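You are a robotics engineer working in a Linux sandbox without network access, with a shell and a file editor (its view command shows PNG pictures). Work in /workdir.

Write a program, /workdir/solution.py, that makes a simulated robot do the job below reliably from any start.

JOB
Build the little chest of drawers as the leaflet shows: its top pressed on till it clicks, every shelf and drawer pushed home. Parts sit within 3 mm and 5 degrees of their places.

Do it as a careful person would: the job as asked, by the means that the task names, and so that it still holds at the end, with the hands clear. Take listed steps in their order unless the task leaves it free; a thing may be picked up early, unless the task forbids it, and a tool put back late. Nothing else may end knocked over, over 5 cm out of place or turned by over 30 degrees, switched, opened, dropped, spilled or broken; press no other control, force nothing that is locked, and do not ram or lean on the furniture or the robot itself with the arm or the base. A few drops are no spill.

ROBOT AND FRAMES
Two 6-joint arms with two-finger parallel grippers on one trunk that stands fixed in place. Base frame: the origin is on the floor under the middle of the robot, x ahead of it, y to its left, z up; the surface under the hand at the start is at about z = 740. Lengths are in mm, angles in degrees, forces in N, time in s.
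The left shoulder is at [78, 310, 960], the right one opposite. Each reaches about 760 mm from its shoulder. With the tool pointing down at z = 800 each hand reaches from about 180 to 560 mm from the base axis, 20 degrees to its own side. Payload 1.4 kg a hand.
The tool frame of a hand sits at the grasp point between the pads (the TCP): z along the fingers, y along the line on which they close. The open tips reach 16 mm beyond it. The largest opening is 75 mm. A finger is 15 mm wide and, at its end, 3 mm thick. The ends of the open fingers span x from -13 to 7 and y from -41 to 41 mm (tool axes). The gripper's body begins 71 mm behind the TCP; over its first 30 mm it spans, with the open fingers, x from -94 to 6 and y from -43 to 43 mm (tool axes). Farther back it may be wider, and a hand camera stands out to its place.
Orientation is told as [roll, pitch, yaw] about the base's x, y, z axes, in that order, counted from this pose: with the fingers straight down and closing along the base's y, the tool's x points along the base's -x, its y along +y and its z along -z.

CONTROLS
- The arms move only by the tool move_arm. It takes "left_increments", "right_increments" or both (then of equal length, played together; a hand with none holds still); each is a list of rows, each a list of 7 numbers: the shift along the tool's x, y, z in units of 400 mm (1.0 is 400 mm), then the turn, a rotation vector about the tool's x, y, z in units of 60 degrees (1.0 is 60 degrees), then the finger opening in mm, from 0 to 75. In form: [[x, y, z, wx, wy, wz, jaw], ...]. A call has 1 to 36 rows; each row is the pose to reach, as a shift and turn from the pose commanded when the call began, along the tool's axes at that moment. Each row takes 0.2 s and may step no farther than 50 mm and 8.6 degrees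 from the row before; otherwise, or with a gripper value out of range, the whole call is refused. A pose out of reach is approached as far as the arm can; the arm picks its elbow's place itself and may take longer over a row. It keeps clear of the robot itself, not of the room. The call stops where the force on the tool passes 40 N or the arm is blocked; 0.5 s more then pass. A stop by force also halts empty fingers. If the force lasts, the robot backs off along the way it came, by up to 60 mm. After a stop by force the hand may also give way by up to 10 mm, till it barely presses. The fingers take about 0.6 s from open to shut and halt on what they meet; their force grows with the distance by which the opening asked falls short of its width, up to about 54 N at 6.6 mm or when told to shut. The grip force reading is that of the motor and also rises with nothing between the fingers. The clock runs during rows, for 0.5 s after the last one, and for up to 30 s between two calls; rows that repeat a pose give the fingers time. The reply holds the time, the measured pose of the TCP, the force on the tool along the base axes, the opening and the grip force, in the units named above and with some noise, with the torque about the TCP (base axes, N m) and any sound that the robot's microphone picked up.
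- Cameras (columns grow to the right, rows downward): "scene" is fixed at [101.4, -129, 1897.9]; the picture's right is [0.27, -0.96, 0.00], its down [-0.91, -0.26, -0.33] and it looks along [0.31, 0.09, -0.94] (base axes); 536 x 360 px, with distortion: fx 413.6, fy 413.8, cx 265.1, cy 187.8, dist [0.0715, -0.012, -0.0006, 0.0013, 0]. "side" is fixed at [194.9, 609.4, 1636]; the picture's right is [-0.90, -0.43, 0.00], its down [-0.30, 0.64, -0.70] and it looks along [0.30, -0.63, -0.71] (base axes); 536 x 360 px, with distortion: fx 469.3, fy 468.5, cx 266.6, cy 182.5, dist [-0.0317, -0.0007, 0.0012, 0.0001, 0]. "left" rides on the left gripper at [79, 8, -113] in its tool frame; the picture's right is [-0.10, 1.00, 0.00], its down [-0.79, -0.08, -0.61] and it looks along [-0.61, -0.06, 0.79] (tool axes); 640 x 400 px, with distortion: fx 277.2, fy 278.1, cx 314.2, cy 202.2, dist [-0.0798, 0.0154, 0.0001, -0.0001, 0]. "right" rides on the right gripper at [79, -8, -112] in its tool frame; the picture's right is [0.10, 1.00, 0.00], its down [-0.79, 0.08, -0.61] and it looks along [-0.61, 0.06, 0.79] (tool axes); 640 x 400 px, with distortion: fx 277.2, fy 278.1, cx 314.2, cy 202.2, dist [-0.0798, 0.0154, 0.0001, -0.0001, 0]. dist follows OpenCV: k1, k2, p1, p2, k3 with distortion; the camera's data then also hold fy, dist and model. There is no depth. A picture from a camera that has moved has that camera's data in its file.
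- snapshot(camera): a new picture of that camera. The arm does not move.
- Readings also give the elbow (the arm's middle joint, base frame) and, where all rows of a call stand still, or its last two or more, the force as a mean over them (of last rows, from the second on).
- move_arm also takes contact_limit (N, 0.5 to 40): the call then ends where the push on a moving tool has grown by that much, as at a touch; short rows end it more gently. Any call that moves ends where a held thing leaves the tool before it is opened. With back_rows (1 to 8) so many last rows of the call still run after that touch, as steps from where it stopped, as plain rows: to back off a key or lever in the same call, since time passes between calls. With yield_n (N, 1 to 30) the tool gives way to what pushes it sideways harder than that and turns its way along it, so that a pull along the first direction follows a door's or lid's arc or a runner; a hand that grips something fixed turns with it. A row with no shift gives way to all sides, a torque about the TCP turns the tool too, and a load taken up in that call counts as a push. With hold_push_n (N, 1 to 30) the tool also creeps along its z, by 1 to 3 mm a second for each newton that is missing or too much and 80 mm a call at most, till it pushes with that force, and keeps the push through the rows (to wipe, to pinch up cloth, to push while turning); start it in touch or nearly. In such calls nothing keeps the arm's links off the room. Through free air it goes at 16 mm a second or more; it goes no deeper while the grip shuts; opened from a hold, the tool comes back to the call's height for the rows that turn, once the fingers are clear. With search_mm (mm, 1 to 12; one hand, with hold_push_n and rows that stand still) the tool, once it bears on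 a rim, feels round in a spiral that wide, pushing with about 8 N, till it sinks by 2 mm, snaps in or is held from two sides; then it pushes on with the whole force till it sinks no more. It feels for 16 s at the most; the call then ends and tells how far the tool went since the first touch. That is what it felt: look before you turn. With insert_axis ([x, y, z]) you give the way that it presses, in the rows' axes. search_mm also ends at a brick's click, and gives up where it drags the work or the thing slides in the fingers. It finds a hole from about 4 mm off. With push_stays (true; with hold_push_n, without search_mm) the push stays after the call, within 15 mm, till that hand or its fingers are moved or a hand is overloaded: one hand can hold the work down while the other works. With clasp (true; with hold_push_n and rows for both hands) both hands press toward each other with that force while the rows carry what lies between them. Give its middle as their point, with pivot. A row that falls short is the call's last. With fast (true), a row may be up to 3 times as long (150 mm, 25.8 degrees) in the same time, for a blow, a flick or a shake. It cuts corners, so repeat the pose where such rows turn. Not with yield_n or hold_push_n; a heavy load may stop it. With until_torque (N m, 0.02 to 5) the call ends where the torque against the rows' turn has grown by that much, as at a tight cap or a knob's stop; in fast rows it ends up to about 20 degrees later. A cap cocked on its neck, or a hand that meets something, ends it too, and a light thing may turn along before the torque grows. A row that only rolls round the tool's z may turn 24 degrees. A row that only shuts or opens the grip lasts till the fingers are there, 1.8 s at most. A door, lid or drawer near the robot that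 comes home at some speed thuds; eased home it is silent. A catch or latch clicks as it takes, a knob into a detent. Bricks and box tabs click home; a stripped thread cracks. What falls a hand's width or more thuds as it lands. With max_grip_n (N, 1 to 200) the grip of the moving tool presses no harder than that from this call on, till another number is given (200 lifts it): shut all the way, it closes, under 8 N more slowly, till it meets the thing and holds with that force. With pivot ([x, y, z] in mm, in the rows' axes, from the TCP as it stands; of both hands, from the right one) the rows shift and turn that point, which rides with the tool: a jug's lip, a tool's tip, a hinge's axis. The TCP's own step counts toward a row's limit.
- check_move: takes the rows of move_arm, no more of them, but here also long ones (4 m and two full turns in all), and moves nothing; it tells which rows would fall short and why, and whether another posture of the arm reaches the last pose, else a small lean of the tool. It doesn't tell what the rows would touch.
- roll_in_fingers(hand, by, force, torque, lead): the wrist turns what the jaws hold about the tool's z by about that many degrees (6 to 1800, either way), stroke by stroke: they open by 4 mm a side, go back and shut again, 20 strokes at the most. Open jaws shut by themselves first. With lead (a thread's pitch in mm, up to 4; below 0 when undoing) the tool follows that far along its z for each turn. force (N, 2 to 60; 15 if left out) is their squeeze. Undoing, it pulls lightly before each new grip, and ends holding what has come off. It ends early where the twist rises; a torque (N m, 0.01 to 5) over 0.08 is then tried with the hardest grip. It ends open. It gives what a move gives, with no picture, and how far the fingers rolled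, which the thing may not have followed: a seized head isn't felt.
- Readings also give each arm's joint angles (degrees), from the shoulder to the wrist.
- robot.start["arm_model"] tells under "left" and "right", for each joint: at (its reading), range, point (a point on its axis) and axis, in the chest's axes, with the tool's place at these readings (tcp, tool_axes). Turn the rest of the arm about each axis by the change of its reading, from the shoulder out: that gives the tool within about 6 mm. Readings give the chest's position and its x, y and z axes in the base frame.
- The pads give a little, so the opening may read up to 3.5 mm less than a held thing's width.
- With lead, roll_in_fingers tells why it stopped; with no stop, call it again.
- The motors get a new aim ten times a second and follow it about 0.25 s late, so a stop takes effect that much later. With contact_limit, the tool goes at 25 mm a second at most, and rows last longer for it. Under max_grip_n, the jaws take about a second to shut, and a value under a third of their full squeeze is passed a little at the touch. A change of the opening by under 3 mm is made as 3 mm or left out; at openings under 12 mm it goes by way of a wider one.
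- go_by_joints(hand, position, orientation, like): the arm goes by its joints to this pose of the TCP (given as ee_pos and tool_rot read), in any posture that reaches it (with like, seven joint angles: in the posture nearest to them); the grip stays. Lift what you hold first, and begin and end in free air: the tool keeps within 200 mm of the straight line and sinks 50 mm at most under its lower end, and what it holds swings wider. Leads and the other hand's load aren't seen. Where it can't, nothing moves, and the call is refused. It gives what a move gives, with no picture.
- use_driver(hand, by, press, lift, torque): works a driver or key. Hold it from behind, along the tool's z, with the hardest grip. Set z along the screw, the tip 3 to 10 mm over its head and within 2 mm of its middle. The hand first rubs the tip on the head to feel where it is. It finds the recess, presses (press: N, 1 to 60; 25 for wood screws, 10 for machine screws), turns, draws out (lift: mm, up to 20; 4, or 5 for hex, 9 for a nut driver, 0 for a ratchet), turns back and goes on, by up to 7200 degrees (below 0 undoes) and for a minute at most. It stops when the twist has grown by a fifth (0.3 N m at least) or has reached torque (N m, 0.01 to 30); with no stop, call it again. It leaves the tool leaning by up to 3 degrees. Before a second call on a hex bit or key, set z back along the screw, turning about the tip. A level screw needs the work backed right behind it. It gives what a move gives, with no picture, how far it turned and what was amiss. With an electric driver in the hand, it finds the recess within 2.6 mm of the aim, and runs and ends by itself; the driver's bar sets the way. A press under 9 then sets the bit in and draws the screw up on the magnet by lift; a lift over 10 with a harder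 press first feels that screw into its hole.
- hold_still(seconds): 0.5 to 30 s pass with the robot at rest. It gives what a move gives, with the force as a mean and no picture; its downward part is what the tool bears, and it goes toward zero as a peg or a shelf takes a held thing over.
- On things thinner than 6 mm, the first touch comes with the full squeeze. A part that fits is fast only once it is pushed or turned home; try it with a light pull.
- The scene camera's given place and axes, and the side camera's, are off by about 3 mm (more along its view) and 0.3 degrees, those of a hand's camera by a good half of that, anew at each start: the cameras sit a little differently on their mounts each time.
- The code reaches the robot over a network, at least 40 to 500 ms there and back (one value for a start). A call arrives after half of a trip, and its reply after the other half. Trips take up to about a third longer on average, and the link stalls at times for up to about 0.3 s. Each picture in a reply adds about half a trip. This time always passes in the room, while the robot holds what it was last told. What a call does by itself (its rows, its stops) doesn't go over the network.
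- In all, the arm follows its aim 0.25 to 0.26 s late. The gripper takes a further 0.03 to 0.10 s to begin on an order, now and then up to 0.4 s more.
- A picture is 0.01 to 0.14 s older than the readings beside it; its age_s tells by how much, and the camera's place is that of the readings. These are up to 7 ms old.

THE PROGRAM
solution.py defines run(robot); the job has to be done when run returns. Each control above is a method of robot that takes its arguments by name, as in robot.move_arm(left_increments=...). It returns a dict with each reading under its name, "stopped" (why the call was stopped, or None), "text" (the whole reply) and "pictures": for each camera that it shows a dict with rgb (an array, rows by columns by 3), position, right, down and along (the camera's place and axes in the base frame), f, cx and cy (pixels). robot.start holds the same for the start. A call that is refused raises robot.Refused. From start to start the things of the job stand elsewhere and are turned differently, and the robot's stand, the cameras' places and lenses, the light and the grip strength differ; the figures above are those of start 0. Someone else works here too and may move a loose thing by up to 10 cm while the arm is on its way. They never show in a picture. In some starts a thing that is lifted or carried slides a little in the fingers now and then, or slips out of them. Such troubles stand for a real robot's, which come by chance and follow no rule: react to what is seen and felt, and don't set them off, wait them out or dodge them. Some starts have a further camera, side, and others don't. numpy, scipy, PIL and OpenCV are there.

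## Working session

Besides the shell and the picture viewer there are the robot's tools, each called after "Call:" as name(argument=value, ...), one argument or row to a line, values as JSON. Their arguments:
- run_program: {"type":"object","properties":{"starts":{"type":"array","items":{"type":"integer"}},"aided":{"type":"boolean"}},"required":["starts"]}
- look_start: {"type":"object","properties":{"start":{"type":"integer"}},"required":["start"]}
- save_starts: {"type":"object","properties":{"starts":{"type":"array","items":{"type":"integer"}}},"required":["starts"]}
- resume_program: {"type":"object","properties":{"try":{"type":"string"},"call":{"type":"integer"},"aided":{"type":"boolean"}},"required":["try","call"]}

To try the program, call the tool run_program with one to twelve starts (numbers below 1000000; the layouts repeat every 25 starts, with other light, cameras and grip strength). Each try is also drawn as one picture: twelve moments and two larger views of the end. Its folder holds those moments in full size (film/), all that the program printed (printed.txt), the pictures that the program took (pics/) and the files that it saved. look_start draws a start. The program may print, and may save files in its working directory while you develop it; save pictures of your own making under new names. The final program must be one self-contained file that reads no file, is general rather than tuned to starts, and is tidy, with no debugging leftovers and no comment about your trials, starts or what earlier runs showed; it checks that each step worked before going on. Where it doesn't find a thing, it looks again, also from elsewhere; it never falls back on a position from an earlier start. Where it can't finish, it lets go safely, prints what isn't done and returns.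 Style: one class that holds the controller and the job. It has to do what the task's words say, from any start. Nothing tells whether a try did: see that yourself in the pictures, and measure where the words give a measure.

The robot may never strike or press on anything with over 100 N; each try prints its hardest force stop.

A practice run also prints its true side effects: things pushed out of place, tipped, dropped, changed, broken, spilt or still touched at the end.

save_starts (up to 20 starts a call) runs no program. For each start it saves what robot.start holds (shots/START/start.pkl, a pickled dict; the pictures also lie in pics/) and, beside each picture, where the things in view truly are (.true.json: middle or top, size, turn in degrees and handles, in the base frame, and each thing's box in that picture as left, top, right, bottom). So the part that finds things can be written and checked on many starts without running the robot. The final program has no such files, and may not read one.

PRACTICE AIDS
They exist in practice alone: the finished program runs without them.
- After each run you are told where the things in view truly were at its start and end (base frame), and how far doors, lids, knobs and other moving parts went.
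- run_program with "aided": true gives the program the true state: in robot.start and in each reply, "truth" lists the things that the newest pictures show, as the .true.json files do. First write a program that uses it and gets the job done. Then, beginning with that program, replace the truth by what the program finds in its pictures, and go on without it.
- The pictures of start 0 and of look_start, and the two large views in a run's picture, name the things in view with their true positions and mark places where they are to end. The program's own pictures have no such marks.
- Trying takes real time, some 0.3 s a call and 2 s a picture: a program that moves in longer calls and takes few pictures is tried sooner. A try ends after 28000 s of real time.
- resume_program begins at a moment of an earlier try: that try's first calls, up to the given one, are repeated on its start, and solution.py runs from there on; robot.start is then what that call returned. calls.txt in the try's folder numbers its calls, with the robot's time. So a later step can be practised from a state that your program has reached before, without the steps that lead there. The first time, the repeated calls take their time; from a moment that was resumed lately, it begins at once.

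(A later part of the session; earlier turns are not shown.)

```bash
cd /workdir && cat s/a_geometry.py
```

```text
"""Builds the little chest of drawers with two arms, guided by the cameras on the hands.

One Kalman filter holds the pose of every part and the errors of both arms. Each picture updates
it by fitting the edges of the parts' models. Lengths are in mm. A part's frame has x toward the
back of the chest, y to the left and z up. A twist is (shift, rotation vector).
"""
from functools import cache
from itertools import product
from types import SimpleNamespace

import cv2
import numpy as np
from scipy.ndimage import gaussian_filter1d
from scipy.sparse.csgraph import dijkstra
from scipy.spatial import ConvexHull
from scipy.spatial.transform import Rotation

DEG = np.pi / 180
HANDS = ("left", "right")


# ---------------------------------------------------------------- poses

def pose(turn=np.eye(3), place=(0, 0, 0)):
    result = np.eye(4)
    result[:3, :3], result[:3, 3] = turn, place
    return result


def at(x=0, y=0, z=0, yaw=0, pitch=0, roll=0):
    return pose(Rotation.from_euler("xyz", [roll, pitch, yaw], degrees=True).as_matrix(), (x, y, z))


def tool_at(x, y, z, yaw=0, lean=0, roll=0):
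    """Tool pose with the fingers down, then leaning forward by lean."""
    return at(x, y, z, yaw, -lean, roll) @ np.diag([-1., 1, -1, 1])


def about(point, x=0, y=0, z=0, **angles):
    """A turn about a point, and a shift."""
    return at(*np.add(point, (x, y, z)), **angles) @ at(*np.negative(point))


def inv(frame):
    return pose(frame[:3, :3].T, -frame[:3, :3].T @ frame[:3, 3])


def apply(frame, points):
    return np.asarray(points, float) @ frame[:3, :3].T + frame[:3, 3]


def twisted(twist):
    return pose(cv2.Rodrigues(np.asarray(twist[3:], float))[0], twist[:3])


def rotvec(turn):
    return Rotation.from_matrix(turn).as_rotvec()


def skew(v):
    return np.array([[0, -v[2], v[1]], [v[2], 0, -v[0]], [-v[1], v[0], 0]])


def adjoint(frame):
    turn = frame[:3, :3]
    return np.block([[turn, skew(frame[:3, 3]) @ turn], [np.zeros((3, 3)), turn]])


def unit(v):
    return v / np.maximum(np.linalg.norm(v, axis=-1, keepdims=True), 1e-9)


def wrap(angle):
    return (angle + 180) % 360 - 180


def heading(frame):
    return np.arctan2(frame[1, 0], frame[0, 0]) / DEG


def apart(a, b):
    """Distance in mm and angle in degrees between two poses."""
    return np.linalg.norm(a[:3, 3] - b[:3, 3]), np.linalg.norm(rotvec(a[:3, :3].T @ b[:3, :3])) / DEG


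def between(a, b, share):
    turn = rotvec(a[:3, :3].T @ b[:3, :3])
    return pose(a[:3, :3] @ cv2.Rodrigues(turn * share)[0], a[:3, 3] + share * (b[:3, 3] - a[:3, 3]))


def eased(count):
    """Shares of a way, for rows that start and end gently."""
    shares = np.arange(1, count + 1) / count
    return shares - np.sin(2 * np.pi * shares) / (8 * np.pi)


def root(covariance):
    values, vectors = np.linalg.eigh(covariance)
    return vectors * np.sqrt(np.maximum(values, 0))


# ---------------------------------------------------------------- shapes

def box(x0, x1, y0, y1, z0, z1):
    return np.array(list(product((x0, x1), (y0, y1), (z0, z1))), float)


def make_shape(pieces, plain=()):
    """A union of convex pieces. The plain pieces hide things but give no edges to fit."""
    planes, lines = [], []
    for number, corners in enumerate([*pieces, *plain]):
        faces = np.unique(ConvexHull(corners).equations.round(6), axis=0)
        planes.append(faces)
        touch = np.abs(corners @ faces[:, :3].T + faces[:, 3]) < 1e-3
        if number < len(pieces):
            lines += [(corners[i], corners[j]) for i in range(len(corners)) for j in range(i)
                      if (touch[i] & touch[j]).sum() >= 2]
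    most = max(map(len, planes))
    corners = np.vstack([*pieces, *plain])
    shape = SimpleNamespace(low=corners.min(0), high=corners.max(0), corners=corners,
                            planes=np.array([np.vstack([f] + [f[:1]] * (most - len(f))) for f in planes]))
    shape.edges = outer_edges(shape, lines)
    return shape


def outside(shape, points):
    """How far points lie outside a shape (a lower bound); below zero inside it."""
    normals = shape.planes[..., :3].reshape(-1, 3)
    depth = (points @ normals.T).reshape(points.shape[:-1] + shape.planes.shape[:2]) + shape.planes[..., 3]
    return depth.max(-1).min(-1)


def outer_edges(shape, lines):
    """Of the pieces' edges, the stretches that are creases of the whole shape."""
    angles = (np.arange(24) + .37) * np.pi / 12
    found = {}
    for a, b in lines:
        along = unit(b - a)
        along = along * np.sign(along[np.argmax(np.abs(along))])
        foot = a - (a @ along) * along
        across = unit(np.cross(along, np.eye(3)[np.argmin(np.abs(along))]))
        ring = .2 * (np.outer(np.cos(angles), across) + np.outer(np.sin(angles), np.cross(along, across)))
        cuts = np.unique(np.clip(shape.corners @ along, *sorted((a @ along, b @ along))).round(3))
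        filled = (outside(shape, foot + ((cuts[1:] + cuts[:-1]) / 2)[:, None, None] * along + ring) < 0).sum(1)
        spans = found.setdefault(tuple(np.r_[along, foot].round(2)), (along, foot, []))[2]
        spans += [(s, e) for s, e, count in zip(cuts, cuts[1:], filled) if count % 12]
    edges = []
    for along, foot, spans in found.values():
        joined = []
        for start, end in sorted(spans):
            if joined and start < joined[-1][1] + .01:
                joined[-1][1] = max(end, joined[-1][1])
            else:
                joined.append([start, end])
        edges += [(foot + s * along, foot + e * along) for s, e in joined if e - s > 2.4]
    return np.array(edges).reshape(-1, 2, 3)


def first_hit(shape, origin, rays, grow):
    """Where each ray origin + t * ray enters the shape; infinite where it misses."""
    result = np.full(len(rays), np.inf)
    with np.errstate(divide="ignore", invalid="ignore"):
        t0, t1 = (shape.low - grow - origin) / rays, (shape.high + grow - origin) / rays
        near = np.flatnonzero(np.minimum(t0, t1).max(1) < np.maximum(t0, t1).min(1))
        if len(near):
            normals = shape.planes[..., :3]
            slope = (rays[near] @ normals.reshape(-1, 3).T).reshape(len(near), *normals.shape[:2])
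            t = -(normals @ origin + shape.planes[..., 3] - grow) / slope
            enter, leave = np.where(slope < 0, t, -np.inf).max(2), np.where(slope >= 0, t, np.inf).min(2)
            result[near] = np.where((enter < leave) & (leave > 0), enter, np.inf).min(1)
    return result


# ---------------------------------------------------------------- the kit

PITCH = 66.          # from the divider's middle to a side's
PLINTH_HEIGHT = 24.
PANEL_HEIGHT = 130.6  # between the shoulders
GROOVES = (39.2, 84.7)
GROOVE_WIDTH, GROOVE_DEPTH = 7.2, 3.8
BACK_GROOVE = (58., 65.2)
BOARD_TOP = 749.
RACK_HEIGHT, RAIL_HEIGHT = 22., 9.


def mortised(half_x, z0, z1):
    ys = [-84, *[y + side * 6.4 for y in (-PITCH, 0, PITCH) for side in (-1, 1)], 84]
    webs = [box(-32.5, 32.5, y0, y1, z0, z1) for y0, y1 in zip(ys[::2], ys[1::2])]
    return [box(-half_x, -32.5, -84, 84, z0, z1), box(32.5, half_x, -84, 84, z0, z1), *webs]


def panel(left, right):
    """An upright, its origin at the lower shoulder; left and right tell which faces have grooves."""
    thick = (-5.75, 5.75)  # as the rounded edges look
    thin = (thick[0] + GROOVE_DEPTH * right, thick[1] - GROOVE_DEPTH * left)
    zs = [0, *[z + w for z in GROOVES for w in (0, GROOVE_WIDTH)], PANEL_HEIGHT]
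    pieces = [box(-57.8, BACK_GROOVE[0], *(thin if i % 2 else thick), zs[i], zs[i + 1]) for i in range(5)]
    if left != right:
        pieces += [box(*BACK_GROOVE, *thin, 0, PANEL_HEIGHT), box(BACK_GROOVE[1], 69.8, *thick, 0, PANEL_HEIGHT)]
    top = PANEL_HEIGHT + 12.8
    return pieces + [np.vstack([box(-32, 32, *thick, -17, 0), box(-30, 30, -4, 4, -20, -20)[::2]]),
                     np.vstack([box(-32, 32, *thick, PANEL_HEIGHT, top - 6.5), box(-29, 29, -3, 3, top, top)[::2]])]


def peg(x0, x1, radius, z):
    return np.array([(x, radius * np.cos(a), z + radius * np.sin(a))
                     for x in (x0, x1) for a in np.arange(8) * np.pi / 4])


SHAPES = {
    "board": make_shape([box(-170, 170, -440, 440, -9, 0), box(12.3, 160, 271.5, 436.5, 0, RACK_HEIGHT),
                         *[box(x - 5, x + 5, 105, 436.5, 0, RAIL_HEIGHT) for x in (-125, -55)]]),
    "plinth": make_shape([*mortised(74, 3, PLINTH_HEIGHT), box(-74, 74, -84, 84, 0, 3)]),
    "top": make_shape([*mortised(70, 0, 12), box(-7.8, 7.8, -47, 47, 31.5, 43.4),
                       *[box(-7, 7, y - 5, y + 5, 12, 31.5) for y in (-36, 36)]]),
    "left side": make_shape(panel(False, True)),
    "divider": make_shape(panel(True, True)),
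    "right side": make_shape(panel(True, False)),
    "back": make_shape([box(-3, 3, -63.5, 63.5, 0, 130)]),
    "shelf": make_shape([box(-58, 58, -30, 30, 0, 6)]),
    "drawer": make_shape([box(-57.3, 57.3, -26, 26, 0, 4), *[box(-57.3, 57.3, *y, 4, 38) for y in ((-26, -22.5), (22.5, 26))],
                          box(-57.3, -50.3, -22.5, 22.5, 4, 38), box(53.2, 57.3, -22.5, 22.5, 4, 38)],
                         [peg(-65, -57, 4, 19), peg(-73, -65, 8, 19)]),
}
DRAWER_BOX = make_shape([], [box(-57, 57, -26, 26, 0, 38)])
KNOB = np.array([(x, 8 * np.cos(a), 19 + 8 * np.sin(a)) for x in (-72.5, -65.5) for a in np.arange(12) * np.pi / 6])
# Beside the board the hands keep out of the leaflet behind it and the boxes to its right.
SURROUNDINGS = make_shape([], [np.vstack([box(205, 600, -300, 380, -9, -9), box(340, 600, -300, 380, 380, 380)]),
                               box(-300, 400, -900, -580, -9, 70)])
RACK_SLOTS = {"right side": at(85, 290, RACK_HEIGHT), "divider": at(85, 334, RACK_HEIGHT),
              "left side": at(85, 378, RACK_HEIGHT), "back": at(85, 417, 6, 90)}
WEIGHTS = {"plinth": 3.5, "top": 1.9, "left side": 1.4, "right side": 1.4, "divider": 1.25, "back": .65, "shelf": .25,
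           "drawer": .45}
HANDLE_SPOTS = {"plinth": box(-4, 4, -33, 33, PLINTH_HEIGHT, PLINTH_HEIGHT), "top": box(-3, 3, -33, 33, 43.4, 43.4)}
UPRIGHTS = ("right side", "divider", "left side")
FACING = {"top": -70, "shelf": -20}  # the headings at which these symmetric parts are best regarded
FACE_HEIGHT = {"board": 0, "plinth": PLINTH_HEIGHT, "top": 12, "shelf": 6, "drawer": 38}

# Places over the board (x, y, z, yaw, lean, roll) from which each hand looks at it.
TOURS = {
    "left": [(-150, 280, 250, -5, 10, 0), (-130, 390, 200, -45, 30, 0), (-80, 270, 250, -80, 15, 12),
             (-130, 240, 140, -40, 45, 15), (-160, 170, 160, 30, 20, -12), (-30, 170, 230, -20, 35, -10),
             (-120, 150, 150, -65, 25, -10)],
    "right": [(-140, -100, 250, 10, 10, 0), (-130, -300, 190, 45, 25, 0), (-40, -280, 200, -45, 5, 10),
              (-30, -220, 170, 0, 12, -10), (-140, 0, 160, -45, 12, 0), (-110, 60, 170, 15, 35, 12),
              (-20, -30, 230, 70, 30, -12)],
}


def grips(opening, width, tools, worth=1):
    """Tool poses in a part's frame, the better ones first, with the jaws' opening and the width that they shut on."""
    return [SimpleNamespace(tool=tool, opening=opening, width=width, worth=worth) for tool in tools]


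TOP_GRIPS = grips(40, 16, [tool_at(0, 0, 39, yaw, lean) for lean in (15, 25, 35, 45, 0) for yaw in (90, -90)])
PLINTH_GRIPS = grips(60, 53, [tool_at(0, y, PLINTH_HEIGHT + 3, yaw, lean)
                              for lean in (10, 0, 20) for y in (-33, 33) for yaw in (0, 180)])
UPRIGHT_GRIPS = grips(32, 12, [tool_at(-46, 0, 70, 0, lean) for lean in (50, 45, 55)])
BACK_GRIPS = grips(40, 6, [tool_at(0, -35, 122, 90, lean) for lean in (64, 60, 68)])
# The hand that fits a part, and its grips for that.
FITTING_GRIPS = {"top": ("right", TOP_GRIPS), "back": ("right", BACK_GRIPS),
                 **dict.fromkeys(UPRIGHTS, ("left", UPRIGHT_GRIPS)),
                 "shelf": ("left", grips(74, 60, [tool_at(-55, 0, 12.2, 0, lean) for lean in (32, 26, 20)])),
                 "drawer": ("left", grips(72, 52, [tool_at(-47, 0, 28, 0, lean) for lean in (42, 35, 28)]))}
MOVING_GRIPS = {
    "top": TOP_GRIPS,
    "back": grips(30, 6, [tool_at(0, 52, 65, -90, lean) for lean in (55, 50, 60)]),
    "shelf": grips(74, 60, [tool_at(x, 0, 14, yaw, lean) for lean in (5, 20) for x in (-10, 0) for yaw in (0, 180)]),
    "drawer": [*grips(72, 52, [at(yaw=yaw) @ tool_at(x, 0, 31, 0, lean)
                               for x in (0, -30, 30) for lean in (10, 25, 40, -5) for yaw in (0, 180)]),
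               *grips(28, 3.5, [tool_at(x, y, 35, yaw, lean)
                                for x in (0, -25, 25) for y in (-24.2, 24.2) for lean in (10, 25) for yaw in (0, 180)]),
               *grips(30, 4, [tool_at(55.2, 0, 36, yaw, lean) for lean in (10, 25, 40) for yaw in (90, -90)])],
}
# Where else a part may be pinched: the axis and width, the jaws' opening, how far the tips reach past, and the points.
PINCHES = {
    "top": [("z", 12, 36, 14, [*product((-58, 58), (-40, 0, 40), [6]), *product((-45, 45), (-72, 72), [6])])],
    "back": [("x", 6, 30, 12, [*product([0], (-52, 52), (12, 65, 118)), (0, 0, 12), (0, 0, 118)])],
    **dict.fromkeys(UPRIGHTS, [("x", 64, 75, 6, [(0, 0, -11), (0, 0, 141)]),
                               ("y", 12, 36, 12, [*product((-44, 44), [0], (16, 65, 114)), (0, 0, 0), (0, 0, 126)])]),
    "shelf": [("y", 60, 74, 3.5, [*product((-45, -20, 0, 20, 45), [0], [3])]),
              ("z", 6, 30, 12, [(-46, 0, 3), (46, 0, 3), (0, -18, 3), (0, 18, 3)])],
    "drawer": [("y", 52, 72, 10, [*product((-40, 0, 40), [0], (12, 26))]),
               ("z", 38, 60, 14, [*product((-35, 0, 35), (-24, 24), [19])]),
               ("x", 4, 30, 8, [*product([55.2], (-6, 6), [30])])],
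}
# Places on the board where a part may be laid to be gripped anew.
STAGES = {**{kind: [slot] for kind, slot in RACK_SLOTS.items()},
          "top": [at(-90, v, RAIL_HEIGHT + 6, -90) for v in (271, 228, 185, 160)],
          "shelf": [at(36, v, RACK_HEIGHT) for v in (312, 356, 398)],
          "drawer": [at(u, v, RAIL_HEIGHT, yaw) for u, yaw in ((-90, -35), (-80, -45), (-90, 35), (-90, 145), (-90, 215))
                     for v in range(165, 380, 40)]}
SPARE_PLACES = [at(u, v, 0, yaw) for v in range(20, -380, -60) for u in (-80, 0, 80) for yaw in range(-180, 180, 45)]


def entry(way, tips, goal, within, fits, sway, stops, wiggle=None):
    """How a part goes into its seat, all in the seat's frame.

    The stops are poses with the rows to each; the first tip is lined up at the first stop to within so many mm.
    The part has entered once all tips lie where the goal puts them, but for the mm of fits. A part with a
    wiggle is then fed on as far as the hand has room. Sway and wiggle hold x, y, z and yaw.
    """
    return SimpleNamespace(way=np.array(way, float), tips=tips, goal=goal, within=within, fits=fits, sway=sway,
                           stops=stops, wiggle=wiggle)


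def back_stop(x, y, z, roll):
    return about((0, 63.5, 0), x, y, z, roll=roll)


def upright_stop(x, z, pitch):
    return about((30, 0, -20), x, 0, z, pitch=pitch)


def shelf_stop(x, y, yaw):
    return about((58, 30, 3), x, y, yaw=yaw)


def drawer_entry(before, at_edge, after, pitch):
    """The heights lay the drawer against the plinth, the shelf under it or the top."""
    stops = [(-137, -4, before, 1, 1), (-122, -4, before, 1, 5), (-119, -4, at_edge, 1, 4), (-108.5, -4, at_edge, 1, 7),
             (-107, 3, after, 1, 9), (-104, 2.5, after, .4, 7), (-98, 0, 0, 0, 4)]
    return entry((1, 0, 0), [(57, 0, 0)], at(-98), (3, 1.5, 1.5), (8, 3, 3), (0, 1, 1, 0),
                 [(about((57, 26, 0), x, y, z, yaw=-8 * tilt, pitch=pitch * tilt), rows) for x, y, z, tilt, rows in stops],
                 (0, 0, 0, 0))


# The arms are too soft to hit a slot blindly. So one corner leads, is laid against a wall, and the rest follows.
UPRIGHT_ENTRY = entry((0, 0, -1), [(30, 0, -20), (-30, 0, -20)], at(z=6), (4, 1.3, 2.5), (2.5, 2.5, 11.8), (0, 1.8, 0, .8),
                      [(upright_stop(-12, 24, 5), 1), (upright_stop(-12, 20, 5), 3), (upright_stop(-12, 14.5, 5), 9),
                       (upright_stop(0, 13, 4), 8), (upright_stop(0, 11, 0), 6), (at(-3, 0, 6), 5)])
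TOP_ENTRY = entry((0, 0, -1), [(0, 0, 0)], at(), (1.5, 1.5, 3), (2.5, 2.5, 7), (1.5, 1.5, 0, 0),
                  [(at(z=18), 1), (at(z=13), 3), (at(0, -2, 6), 14), (at(0, -3, -3), 5)])
BACK_ENTRY = entry((0, 0, -1), [(0, 63, 0), (0, -63, 0)], at(-1, 0, 105), (1.2, 2, 3), (3.5, 4, 12), (2.5, 0, 0, 0),
                   [(back_stop(2.5, -9, 135, -10), 1), (back_stop(2.5, -9, 115, -10), 8), (back_stop(-1.5, -9, 115, -10), 4),
                    (back_stop(-1, -1.5, 115, -10), 12), (back_stop(-1, 2, 113, -5), 8), (at(-.5, 1.5, 111), 6),
                    (at(-.5, -1.5, 109), 10), (at(-1, 0, 105), 6)], (2, 0, 0, 1.2))
SHELF_ENTRY = entry((1, 0, 0), [(58, 0, 3)], at(-99), (3, 1.5, 1.5), (8, 2.5, 2.5), (0, 0, 2.5, 0),
                    [(shelf_stop(-122, -8, -10), 1), (shelf_stop(-109, -8, -10), 5), (shelf_stop(-108.5, 3, -10), 14),
                     (shelf_stop(-106, 3, -5), 6), (at(-103, 1.5), 8), (at(-99), 3)], (0, 0, 0, 0))
DRAWER_ENTRIES = {"blue": drawer_entry(4, -2, -2, 2), "yellow": drawer_entry(4, 4, -2.5, -8),
                  "red": drawer_entry(-3, 3.5, 2, -4)}
DRAWER_FLOORS = {"blue": 0, "yellow": GROOVES[0] + 6, "red": GROOVES[1] + 6}
BACK_SEAT, TOP_SEAT = at(np.mean(BACK_GROOVE), 0, PLINTH_HEIGHT), at(z=PLINTH_HEIGHT + PANEL_HEIGHT)
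WORK_POSES = {  # in the chest's frame
    "left": [*[tool_at(-46, y, z, 0, 50) for y in (-66, 66) for z in (94, 134)],
             *[tool_at(x, y, z, 0, lean) for x in (-72, -170) for y in (-33, 33) for z, lean in ((48, 62), (122, 72))],
             *[tool_at(x, y, z, 0, 35) for x in (-105, -190) for y in (-33, 33) for z in (52, 144)]],
    "right": [BACK_SEAT @ at(z=22) @ BACK_ENTRY.stops[0][0] @ BACK_GRIPS[0].tool, tool_at(0, 0, 217, 90, 45)],
}


def pusher(kind, seat):
    """The tool's pose, seen from a shelf or drawer, with the fingertips on its front and the hand clear of the top."""
    high = seat[2, 3] > 100
    height = 3 if kind == "shelf" else 9 if high else 25
    return tool_at(-SHAPES[kind].high[0], 0, height, 0, 72 if high else 62) @ at(8, 0, -16)


# The hand in its tool frame; a finger's y counts from its pad.
EYE, GAZE = np.array([79, 0, -113]), np.array([-.31, 0, .95])  # the camera and its freest line of sight
FINGER = make_shape([], [np.array([[8, 0, 15], [-8, 0, 16], [-52, 0, -46], [-92, 0, -68], [12, 0, -75], [8, 3.5, 15],
                                   [-8, 3.5, 16], [7, 14.5, -29], [7, 24, -52], [7, 25, -70], [-60, 25, -70.]])])
FINGER_EDGE = np.vstack([np.linspace((8, 0, 15), (-8, 0, 16), 20), np.linspace((-8, 0, 16), (-20, 0, -1), 20)])
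PALM_BOXES = [(-98, 12, -49, 49, -125, -63), (-82, -6, -38, 38, -215, -125), (-10, 96, -23, 23, -133, -97)]  # with margins
PALM = make_shape([], [box(*sides) for sides in PALM_BOXES])
HAND_BODY = make_shape([], [box(-94, 10, -46, 46, -125, -66), box(-80, -8, -36, 36, -215, -125)])
LINK = make_shape([], [box(-45, 45, -45, 45, -45, 45)])


def finger_frames(gap):
    return [at(y=gap / 2), at(y=-gap / 2) @ np.diag([1., -1, 1, 1])]


def skin(shape, spacing):
    """Points spread over the edges and faces of a shape's pieces."""
    a, b = np.triu_indices(len(shape.corners), 1)
    share = np.linspace(0, 1, 25)[:, None, None]
    points = (shape.corners[a] * share + shape.corners[b] * (1 - share)).reshape(-1, 3)
    points = np.vstack([shape.corners, points[np.abs(outside(shape, points)) < .01]])
    _, first = np.unique((points / spacing).round(), axis=0, return_index=True)
    return np.unique(np.vstack([shape.corners, points[first]]), axis=0)


def lattice(sides, spacing):
    return np.array(list(product(*[np.linspace(a, b, int((b - a) / spacing) + 2) for a, b in zip(sides[::2], sides[1::2])])))


FINGER_SKIN, PALM_SKIN = skin(FINGER, 9), np.vstack([lattice(sides, 14) for sides in PALM_BOXES])
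PALM_SKIN = PALM_SKIN[outside(PALM, PALM_SKIN) > -.01]
SKINS = {kind: skin(shape, 25) for kind, shape in SHAPES.items()}


def backed_off(thing, frame, tool, way):
    """A grip, drawn back: upward from a thing that lies level, else along the fingers."""
    level = thing.kind in FACE_HEIGHT and frame[2, 2] > .9 and not hasattr(thing.parent, "hand")
    return at(z=way) @ frame @ tool if level else frame @ tool @ at(z=-way)


def hand_points(gap):
    return np.vstack([apply(frame, FINGER_SKIN) for frame in finger_frames(gap)] + [PALM_SKIN])


def hands_apart(tool, opening, grip):
    """The room between a hand that holds a part and another one that comes for it with a grip."""
    points = np.vstack([apply(inv(tool) @ grip.tool @ at(z=-way), hand_points(grip.opening)) for way in (0, 30)])
    fingers = [outside(FINGER, apply(inv(frame), points)).min() for frame in finger_frames(opening)]
    return min(outside(PALM, points).min(), *fingers)


@cache
def all_grips(kind):
    """The usual grips for moving a part, and pinches from all sides from which the hand has room."""
    found = list(MOVING_GRIPS.get(kind, []))
    for axis, width, opening, past, points in PINCHES[kind]:
        turned = {"x": at(yaw=90), "y": at(), "z": at(roll=90)}[axis]
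        swept = np.vstack([hand_points(opening) - (0, 0, way) for way in (0, 15)])
        tools = [at(*point) @ turned @ tool_at(0, 0, 0, yaw, lean) @ at(z=past - 16)
                 for point in points for yaw in (0, 180) for lean in range(-180, 180, 15)]
        found += grips(opening, width, [tool for tool in tools if outside(SHAPES[kind], apply(tool, swept)).min() > 1.5], .4)
    return found
```

```bash
cd /workdir && cat s/b_pictures.py s/c_arms.py
```

```text
# ---------------------------------------------------------------- pictures

def camera_pose(picture):
    u, _, vt = np.linalg.svd(np.c_[picture["right"], picture["down"], picture["along"]])
    return pose(u @ vt, picture["position"])


def make_view(name, picture):
    rgb = np.asarray(picture["rgb"], np.float32) / 255
    grey = rgb.mean(2)
    return SimpleNamespace(
        name=name, rgb=rgb, size=np.array(rgb.shape[1::-1]), given=camera_pose(picture),
        channels=np.dstack([grey, .7 * (rgb[..., 0] - rgb[..., 2]), 1.5 * (rgb[..., 1] - grey)]),
        focal=np.array([picture["f"], picture.get("fy", picture["f"])]),
        centre=np.array([picture["cx"], picture["cy"]]), dist=np.array(picture.get("dist", np.zeros(5)), float))


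def pixels(view, points):
    """Pixel positions of points in the camera's frame."""
    flat = points[..., :2] / np.maximum(points[..., 2:], 1)
    x, y = flat[..., :1], flat[..., 1:]
    r2 = np.minimum(x * x + y * y, 3)
    k1, k2, p1, p2, k3 = view.dist
    skewed = np.concatenate([2 * p1 * x * y + p2 * (r2 + 2 * x * x), p1 * (r2 + 2 * y * y) + 2 * p2 * x * y], -1)
    return (flat * (1 + r2 * (k1 + r2 * (k2 + r2 * k3))) + skewed) * view.focal + view.centre


def in_picture(view, points):
    uv = pixels(view, points)
    ahead = (points[..., 2] > 20) & (np.linalg.norm(points[..., :2], axis=-1) < 1.7 * points[..., 2])
    return ahead & (uv > 3).all(-1) & (uv < view.size - 4).all(-1)


def from_above(camera, points):
    """Whether the view of these points is steep enough to make out what lies there."""
    return unit(camera[:3, 3] - points)[..., 2] > .3


def sample(image, uv):
    return cv2.remap(image, uv.astype(np.float32), None, cv2.INTER_LINEAR, borderMode=cv2.BORDER_REPLICATE)


def edge_profiles(view, ends, reach):
    """Contrast across stretches of edge, in half pixels up to reach on either side of them."""
    normal = unit(ends[:, 1] - ends[:, 0]) @ [[0, 1], [-1, 0]]
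    offsets = np.arange(-2 * reach - 4, 2 * reach + 5) / 2
    spots = ends[:, :1] + np.linspace(0, 1, 5)[:, None] * (ends[:, 1:] - ends[:, :1])
    grid = spots[:, :, None] + offsets[:, None] * normal[:, None, None]
    values = sample(view.channels, grid.reshape(len(ends), -1, 2)).reshape(len(ends), 5, -1, 3).mean(1)
    slope = np.linalg.norm(gaussian_filter1d(values, 1.4, axis=1, order=1), axis=2) * 2
    return (slope / (gaussian_filter1d(values[..., 0], 12, axis=1) + .15))[:, 4:-4]


def nearest_peaks(contrast, reach):
    """Offset and trust of the best edge near the middle of each profile."""
    inner = contrast[:, 1:-1]
    offsets = np.arange(inner.shape[1]) / 2 - reach + .5
    peaks = np.where((inner > contrast[:, :-2]) & (inner >= contrast[:, 2:]), inner, 0)
    best = (peaks * np.exp(-.5 * (offsets / (.6 * reach)) ** 2)).argmax(1)
    rows = np.arange(len(best))
    before, height, after = (contrast[rows, best + k] for k in range(3))
    fine = np.clip(.25 * (before - after) / np.minimum(before - 2 * height + after, -1e-6), -.5, .5)
    return offsets[best] + fine, peaks[rows, best] ** 2 / (height ** 2 + .05 ** 2)


def best_shift(contrast, effect, spread, blur, random):
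    """Cross-entropy search for the shift whose effect lays most stretches on edges."""
    score = contrast / (contrast + .1)
    score = gaussian_filter1d(score, 2 * blur, axis=1) - gaussian_filter1d(score, 8 * blur + 4, axis=1)
    middle, rows = score.shape[1] // 2, np.arange(len(score))
    mean, covariance = np.zeros(effect.shape[1]), np.eye(effect.shape[1]) * spread ** 2
    for count in (1500, 500, 400, 300, 300, 200):
        shifts = mean + random.standard_normal((count, len(mean))) @ root(covariance).T
        shifts[0] = mean
        index = np.clip((2 * shifts @ effect.T + middle + .5).astype(int), 0, 2 * middle)
        elite = shifts[np.argsort(.1 * (shifts ** 2).sum(1) - score[rows, index].sum(1))[:25]]
        mean, covariance = elite.mean(0), 1.2 * np.atleast_2d(np.cov(elite.T)) + .03 * covariance
    return mean


def colour_match(rgb, colour):
    """From -1 to 1: how well pixels show the named colour."""
    red, green, blue = np.moveaxis(rgb + .015, -1, 0)
    warm, yellow = (red - green) / (red + green), (green - blue) / (green + blue)
    margin = {"blue": -(warm + yellow) / 2 - .07, "yellow": np.minimum(yellow - .24, .3 - warm), "red": warm - .29,
              "brown": np.minimum(warm - .06, np.minimum(.33 - warm, .3 - yellow)),
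              "wood": np.minimum((green - .42) / 2, np.minimum(.16 - warm, .26 - yellow))}[colour]
    return np.clip(margin / .05, -1, 1)


def outline_evidence(view, ends, size):
    """Above zero where the picture has edges all along an outline that is size pixels wide, else below."""
    shifts = np.array(list(product(np.linspace(-size / 12, size / 12, 5), repeat=2)))
    contrast = edge_profiles(view, (ends + shifts[:, None, None]).reshape(-1, 2, 2), 1).max(1).reshape(len(shifts), -1)
    score = np.average(contrast / (contrast + .05), 1, np.linalg.norm(ends[:, 1] - ends[:, 0], axis=1)).max()
    return np.clip((score - np.clip(.76 - .009 * size, .5, .7)) / .1, -1, 1) * np.clip(size / 15, .5, 2)


def face_template(kind, yaw, step):
    """Edge directions and area of a part's upper face, as seen from above."""
    shape, height = SHAPES[kind], FACE_HEIGHT[kind]
    turn = at(yaw=yaw)
    half = (np.abs(apply(turn, shape.corners)).max(0)[:2] / step + 2).astype(int)
    template = np.zeros((*(2 * half + 1), 3), np.float32)
    for a, b in apply(turn, shape.edges[(np.abs(shape.edges[..., 2] - height) < .1).all(1)]):
        spots = np.linspace(a, b, int(np.linalg.norm(b - a) / step) + 2)[:, :2]
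        across = 2 * np.arctan2(b[0] - a[0], a[1] - b[1])
        np.add.at(template, tuple((spots / step + half).round().astype(int).T), (np.cos(across), np.sin(across), 0))
    template /= np.linalg.norm(template, axis=2).sum()
    grid = np.stack(np.meshgrid(*[np.arange(-h, h + 1) * step for h in half], [0], indexing="ij"), -1)[:, :, 0]
    corners = shape.corners[shape.corners[:, 2] == height]
    beyond = (np.abs(apply(inv(turn), grid)) - corners.max(0))[..., :2].max(-1)
    template[..., 2] = (beyond < 0) / (beyond < 0).sum() * .5
    return template, half


# ---------------------------------------------------------------- kinematics

JOINTS = [0, 1, 3, 4, 5, 6]  # the readings that belong to real joints
BASE, OFFSET, SAG, LASH, SLACK, MOUNT = (slice(a, b) for a, b in
                                         ((0, 5), (5, 11), (11, 17), (17, 23), (23, 29), (29, 35)))
SLACK_SPREAD = np.array([.12, .08, .08, .1, .1, .1]) * DEG
ERROR_SPREAD = np.r_[7, 7, 4, np.array([1, 1, 1, 1.5, 1.5, 2, 2, 2, 0, .05, .1, .4, .8, 0, .2, .04, .04, .04, .1, .1]) * DEG,
                     SLACK_SPREAD, 1.8, 1.8, 1.8, np.full(3, .2 * DEG)]
STIFFNESS = np.array([80, 80, 80, 10, 10, 10]) * 1000.  # N mm per radian
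FRICTION = np.array([.28, .8, .75, .6, .5, .38]) * DEG  # how far each joint trails its command
TREMORS = FRICTION * list(product([1], *[(1, -1)] * 5))  # swings that free all joints


def forward(arm, joints):
    """Tool pose, and a point and the direction of each joint's axis. Takes stacks of joint angles too."""
    angles = (joints - arm.zero)[..., None, None]
    steps = np.eye(4) + np.sin(angles) * arm.screws + (1 - np.cos(angles)) * (arm.screws @ arm.screws)
    frames = [steps[..., 0, :, :]]
    for i in range(1, 6):
        frames.append(frames[-1] @ steps[..., i, :, :])
    lines = np.stack(frames, -3) @ arm.lines
    return frames[-1] @ arm.rest, lines[..., :3, 0], lines[..., :3, 1]


def inverse(arm, goals, seed, rounds=12):
    """Joint angles for a stack of tool poses, and by how many mm each is missed."""
    joints = np.array(np.broadcast_to(seed, (len(goals), 6)))
    for _ in range(rounds):
        tools, points, axes = forward(arm, joints)
        turn = rotvec(goals[:, :3, :3] @ tools[:, :3, :3].transpose(0, 2, 1))
        error = np.c_[goals[:, :3, 3] - tools[:, :3, 3], 200 * turn]
        miss = np.linalg.norm(error, axis=1)
        if miss.max() < .01:
            break
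        effect = np.concatenate([np.cross(axes, tools[:, None, :3, 3] - points), 200 * axes], -1)
        step = np.linalg.solve(effect @ effect.transpose(0, 2, 1) + 30 * np.eye(6), effect @ error[..., None])[..., 0]
        step *= np.minimum(1, .5 / (np.abs(step).max(1, keepdims=True) + 1e-9))
        joints = np.clip(joints + step, *arm.limits)
    return joints, miss


def load_middle(arm):
    return apply(arm.load.local, (arm.load.shape.low + arm.load.shape.high) / 2)


def gravity_torques(arm, joints):
    """Roughly the torque in N m that the arm's weight puts on each joint."""
    tool, points, axes = forward(arm, joints)
    weights = ((points[2], 8, 2), (points[3], 7, 3), (points[4], 4, 4), (apply(tool, (-44, 0, -110)), 9, 6))
    if arm.load:
        weights += ((apply(tool, load_middle(arm)), WEIGHTS[arm.load.kind], 6),)
    return sum((np.cross(place - points, (0, 0, -newtons / 1000)) * axes).sum(1) * (np.arange(6) < carriers)
               for place, newtons, carriers in weights)


def bend(arm, joints, force, point):
    """By how much the soft joints must be led ahead for a point of the tool to exert a force."""
    tool, points, axes = forward(arm, joints)
    return np.cross(axes, apply(tool, point) - points) @ force / STIFFNESS


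def base_error(arm):
    shoulder = pose(place=arm.lines[0, :3, 0])
    return shoulder @ twisted(np.r_[arm.errors[BASE], 0]) @ inv(shoulder)


def joint_errors(arm, joints):
    errors = arm.errors
    return errors[OFFSET] + errors[SAG] * gravity_torques(arm, joints) + errors[LASH] * arm.backlash + errors[SLACK]


def body_gap(arm, joints):
    """For each row of joint angles, how far the hand's camera stays off the robot's stand and the arm's shoulder."""
    eye = (forward(arm, joints)[0] @ pose(place=EYE))[:, :3, 3]
    return np.minimum(np.maximum(eye[:, 0] - 185, eye[:, 2] - 895),
                      np.maximum(np.linalg.norm(eye[:, :2] - arm.lines[0, :2, 0], axis=1) - 105, eye[:, 2] - 1060))


def read_pose(reply, hand):
    roll, pitch, yaw = reply[hand + "_tool_rot"]
    return tool_at(*reply[hand + "_ee_pos"], yaw, -pitch, roll)


class ChestBuilder:
    """The controller and the job."""

    def __init__(self, robot):
        self.robot = robot
        self.random = np.random.default_rng(0)
        self.covariance = np.zeros((0, 0))
        self.heard, self.mishaps = "", 0
        self.left, self.right = self.arms = [self.make_arm(hand) for hand in HANDS]
        self.scene = SimpleNamespace(parent=None, local=camera_pose(robot.start["pictures"]["scene"]),
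                                     block=self.add_state([3, 3, 5, *[.3 * DEG] * 3]))
        self.things = []
        self.board = self.add_thing("board", "brown")
        self.plinth, self.top = self.add_thing("plinth"), self.add_thing("top")
        self.uprights = [self.add_thing(kind) for kind in UPRIGHTS]
        self.back = self.add_thing("back", None)
        self.shelves = [self.add_thing("shelf") for _ in range(4)]
        self.drawers = [self.add_thing("drawer", colour) for colour in ("blue", "yellow", "red") for _ in range(2)]

    # ------------------------------------------------------------ arms

    def make_arm(self, hand):
        start = self.robot.start
        model = start["arm_model"][hand]
        chest = np.array(start["chest position"]).round()
        points, axes = np.array(model["point"])[JOINTS] + chest, unit(np.array(model["axis"])[JOINTS])
        screws = np.zeros((6, 4, 4))
        screws[:, :3, :3], screws[:, :3, 3] = [skew(axis) for axis in axes], np.cross(points, axes)
        u, _, vt = np.linalg.svd(np.array(model["tool_axes"]).T)
        zero, tool = np.array(model["at"])[JOINTS] * DEG, read_pose(start, hand)
        return SimpleNamespace(
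            hand=hand, side=1 if hand == "left" else -1, zero=zero, screws=screws,
            lines=np.stack([np.c_[points, np.ones(6)], np.c_[axes, np.zeros(6)]], -1),
            rest=pose(u @ vt, model["tcp"] + chest), limits=np.array(model["range"])[JOINTS].T * DEG,
            mount=inv(tool) @ camera_pose(start["pictures"][hand]), joints=zero.copy(), command=zero.copy(),
            commanded=tool, in_step=False, lead=np.zeros(6), bias=np.zeros(6), backlash=np.zeros(6), tremor=TREMORS[12],
            errors=np.zeros(len(ERROR_SPREAD)), block=self.add_state(ERROR_SPREAD),
            haven=None, focus=np.zeros(3), jaw=75., opening=75., width=0., gap=start[hand + "_finger_gap"], load=None)

    def tool(self, arm, joints=None):
        """The true pose of the tool, as well as it is known."""
        joints = arm.joints if joints is None else joints
        return base_error(arm) @ forward(arm, joints + joint_errors(arm, joints))[0]

    def solve(self, arm, goals):
        """The joint readings at which the tool truly takes these poses, and the misses."""
        goals = inv(base_error(arm)) @ np.array(goals)
        outward = goals[:, :2, 3] - arm.lines[0, :2, 0]
        seeds = np.tile(np.array([0, 10, 100, 40, 90, 0]) * DEG, (len(goals), 1))
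        seeds[:, 0] = -np.arctan2(outward[:, 1], outward[:, 0])
        joints, miss = inverse(arm, goals, seeds, 25)
        return joints - joint_errors(arm, joints[len(joints) // 2]), miss

    def reach_margin(self, arm, goals):
        """Degrees by which each pose stays off the joints' limits, a straight elbow and the robot's body."""
        joints, miss = self.solve(arm, goals)
        margins = np.minimum(joints - arm.limits[0], arm.limits[1] - joints) / DEG
        margins[:, 2] = np.minimum(margins[:, 2], (joints[:, 2] / DEG - 26) / 2)
        return np.where(miss < 1, np.minimum(margins.min(1), body_gap(arm, joints) / 2), -10 - miss)

    def sense(self, arm, reading):
        """Takes in a tool pose as read. The more the arm has moved, the less is known of its slack."""
        joints = inverse(arm, reading[None], arm.joints)[0][0]
        step = joints - arm.joints
        arm.joints, arm.backlash = joints, np.clip(arm.backlash + step / (.18 * DEG), -1, 1)
        travel = np.abs(step).max() / DEG
        keep = np.exp(-travel / 25)
        slack = np.arange(arm.block.start, arm.block.stop)[SLACK]
        arm.errors[SLACK] *= keep
        self.covariance[slack] *= keep
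        self.covariance[:, slack] *= keep
        self.covariance[slack, slack] += (1 - keep ** 2 + .08 * np.clip(travel - .1, 0, 1)) * SLACK_SPREAD ** 2

    def take(self, arm, reply):
        self.sense(arm, read_pose(reply, arm.hand))
        arm.gap = reply[arm.hand + "_finger_gap"]

    def send(self, arm, commands):
        """Plays joint commands as rows of tool poses."""
        poses, last = [], arm.commanded
        for goal in forward(arm, np.array(commands))[0]:
            distance, angle = apart(last, goal)
            count = int(max(distance / 46, angle / 7.5)) + 1
            poses += [between(last, goal, k / count) for k in range(1, count + 1)]
            last = goal
        for first in range(0, len(poses), 36):
            steps = [inv(arm.commanded) @ goal for goal in poses[first:first + 36]]
            rows = [np.r_[s[:3, 3] / 400, rotvec(s[:3, :3]) / DEG / 60, arm.jaw].tolist() for s in steps]
            reply = self.robot.move_arm(**{arm.hand + "_increments": rows})
            arm.commanded = poses[first:first + 36][-1]
            self.take(arm, reply)
            self.heard += "".join(line for line in reply["text"].splitlines() if line.startswith("heard"))
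            short = "out of reach" in reply["text"]
            halted = reply["stopped"] or (short and apart(arm.commanded, read_pose(reply, arm.hand))[0] > 15)
            for reset in self.arms if reply["stopped"] else [arm] * short:
                reset.command, reset.commanded, reset.in_step = reset.joints.copy(), forward(reset, reset.joints)[0], False
            if arm.load and (abs(arm.gap - arm.width) > 2.5 or arm.gap < 1.2 or "left the tool" in str(reply["stopped"])):
                self.lose(arm)
            if halted:
                raise RuntimeError(f"the {arm.hand} arm was stopped")
            if short:
                return
        arm.command = np.array(commands[-1])

    def lose(self, arm):
        """A thing has left its grip. It may have fallen, or be caught in the fingers in some other way."""
        thing, arm.width = arm.load, arm.gap
        if arm.gap < 1.2:
            arm.load = None
            self.put(thing, None, self.place(thing), 0, 0)
        thing.known, thing.fallen = False, True
        raise RuntimeError(f"the {thing.kind} slipped")

    def get_in_step(self, arm):
        """Rows are relative, so after a stop the commanded pose is set anew, once the hand is in free air."""
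        if arm.in_step or self.clearance(self.moving_points(arm), self.tool(arm)[None])[0] < 20:
            return
        goal = forward(arm, arm.joints)[0]
        angles = Rotation.from_matrix(goal[:3, :3] @ np.diag([-1, 1, -1])).as_euler("xyz", degrees=True)
        command = arm.joints.copy()
        try:
            reply = self.robot.go_by_joints(hand=arm.hand, position=goal[:3, 3].tolist(), orientation=angles.tolist(),
                                            like=np.insert(command / DEG, 2, 0).tolist())
        except self.robot.Refused:
            return
        arm.command, arm.commanded, arm.in_step, arm.bias = command, goal, not reply["stopped"], np.zeros(6)
        self.take(arm, reply)

    def follow(self, arm, path, tremor=None, push=None):
        """Leads the joints along a path, ahead of what friction and the load hold back.

        A tremor (a size for each row) keeps the joints from sticking. A push (a force for each row)
        is exerted at the point that the hand works with.
        """
        last, commands = arm.joints, []
        for row, joints in enumerate(path):
            if tremor is None:
                arm.lead = np.clip(arm.lead + 8 * (joints - last), -FRICTION, FRICTION)
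            else:
                arm.lead = arm.tremor * tremor[row] * (-1) ** (len(path) - row)
            commands.append(joints + arm.bias + arm.lead)
            if arm.load:
                commands[-1] += bend(arm, joints, (0, 0, WEIGHTS[arm.load.kind]), load_middle(arm))
            if push is not None:
                commands[-1] += bend(arm, joints, push[row], arm.focus)
            last = joints
        self.send(arm, commands)
        if tremor is not None and max(tremor) > 0:
            arm.backlash = np.zeros(6)

    def work_with(self, arm, point, way=np.zeros(3)):
        """Sets the point of the tool that works, and picks the tremor that moves it least, or mainly along a way."""
        tool, points, axes = forward(arm, arm.joints)
        swings = TREMORS @ np.cross(axes, apply(tool, point) - points)
        arm.focus, arm.tremor = point, TREMORS[np.linalg.norm(swings - .7 * np.outer(swings @ way, way), axis=1).argmin()]

    def joint_path(self, arm, tools):
        joints, miss = inverse(arm, inv(base_error(arm)) @ np.array(tools), arm.joints, 25)
        if miss[-1] > 8:
            raise RuntimeError(f"a pose is out of the {arm.hand} arm's reach")
        return [q - joint_errors(arm, q) for q in joints]

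    def move(self, arm, *goals, step=35):
        """Moves the tool in straight lines through true poses, easing in and out."""
        corners = [self.tool(arm), *goals]
        lengths = [max(distance / step, angle / 6) + 1e-6 for distance, angle in map(apart, corners, corners[1:])]
        tools = []
        for start, end, length in zip(corners, goals, lengths):
            tools += [between(start, end, share) for share in eased(int(1.25 * length) + 1)]
        self.follow(arm, self.joint_path(arm, tools + tools[-1:]))

    def settle(self, arm, goal, within, tries):
        """In free air, goes to a pose with a fading tremor till the working point is within so many mm of its aim."""
        for _ in range(tries):
            start = self.tool(arm)
            count = int(max(apart(start, goal)) / 8) + 1
            path = self.joint_path(arm, [between(start, goal, min(k / count, 1)) for k in range(1, count + 11)])
            self.follow(arm, path, np.r_[np.full(count, 1.5), np.linspace(2.1, .7, 9), 0])
            tool = self.tool(arm)
            if apart(tool, goal)[0] > 18:
                raise RuntimeError(f"something holds the {arm.hand} arm up")
            arm.bias = np.clip(arm.bias + .6 * (path[-1] - arm.joints), -1.2 * DEG, 1.2 * DEG)
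            if np.hypot(np.linalg.norm(apply(tool, arm.focus) - apply(goal, arm.focus)), apart(tool, goal)[1]) < within:
                break

    def set_jaw(self, arm, jaw, rows=4):
        arm.jaw = float(jaw)
        self.send(arm, [arm.command] * rows)
```

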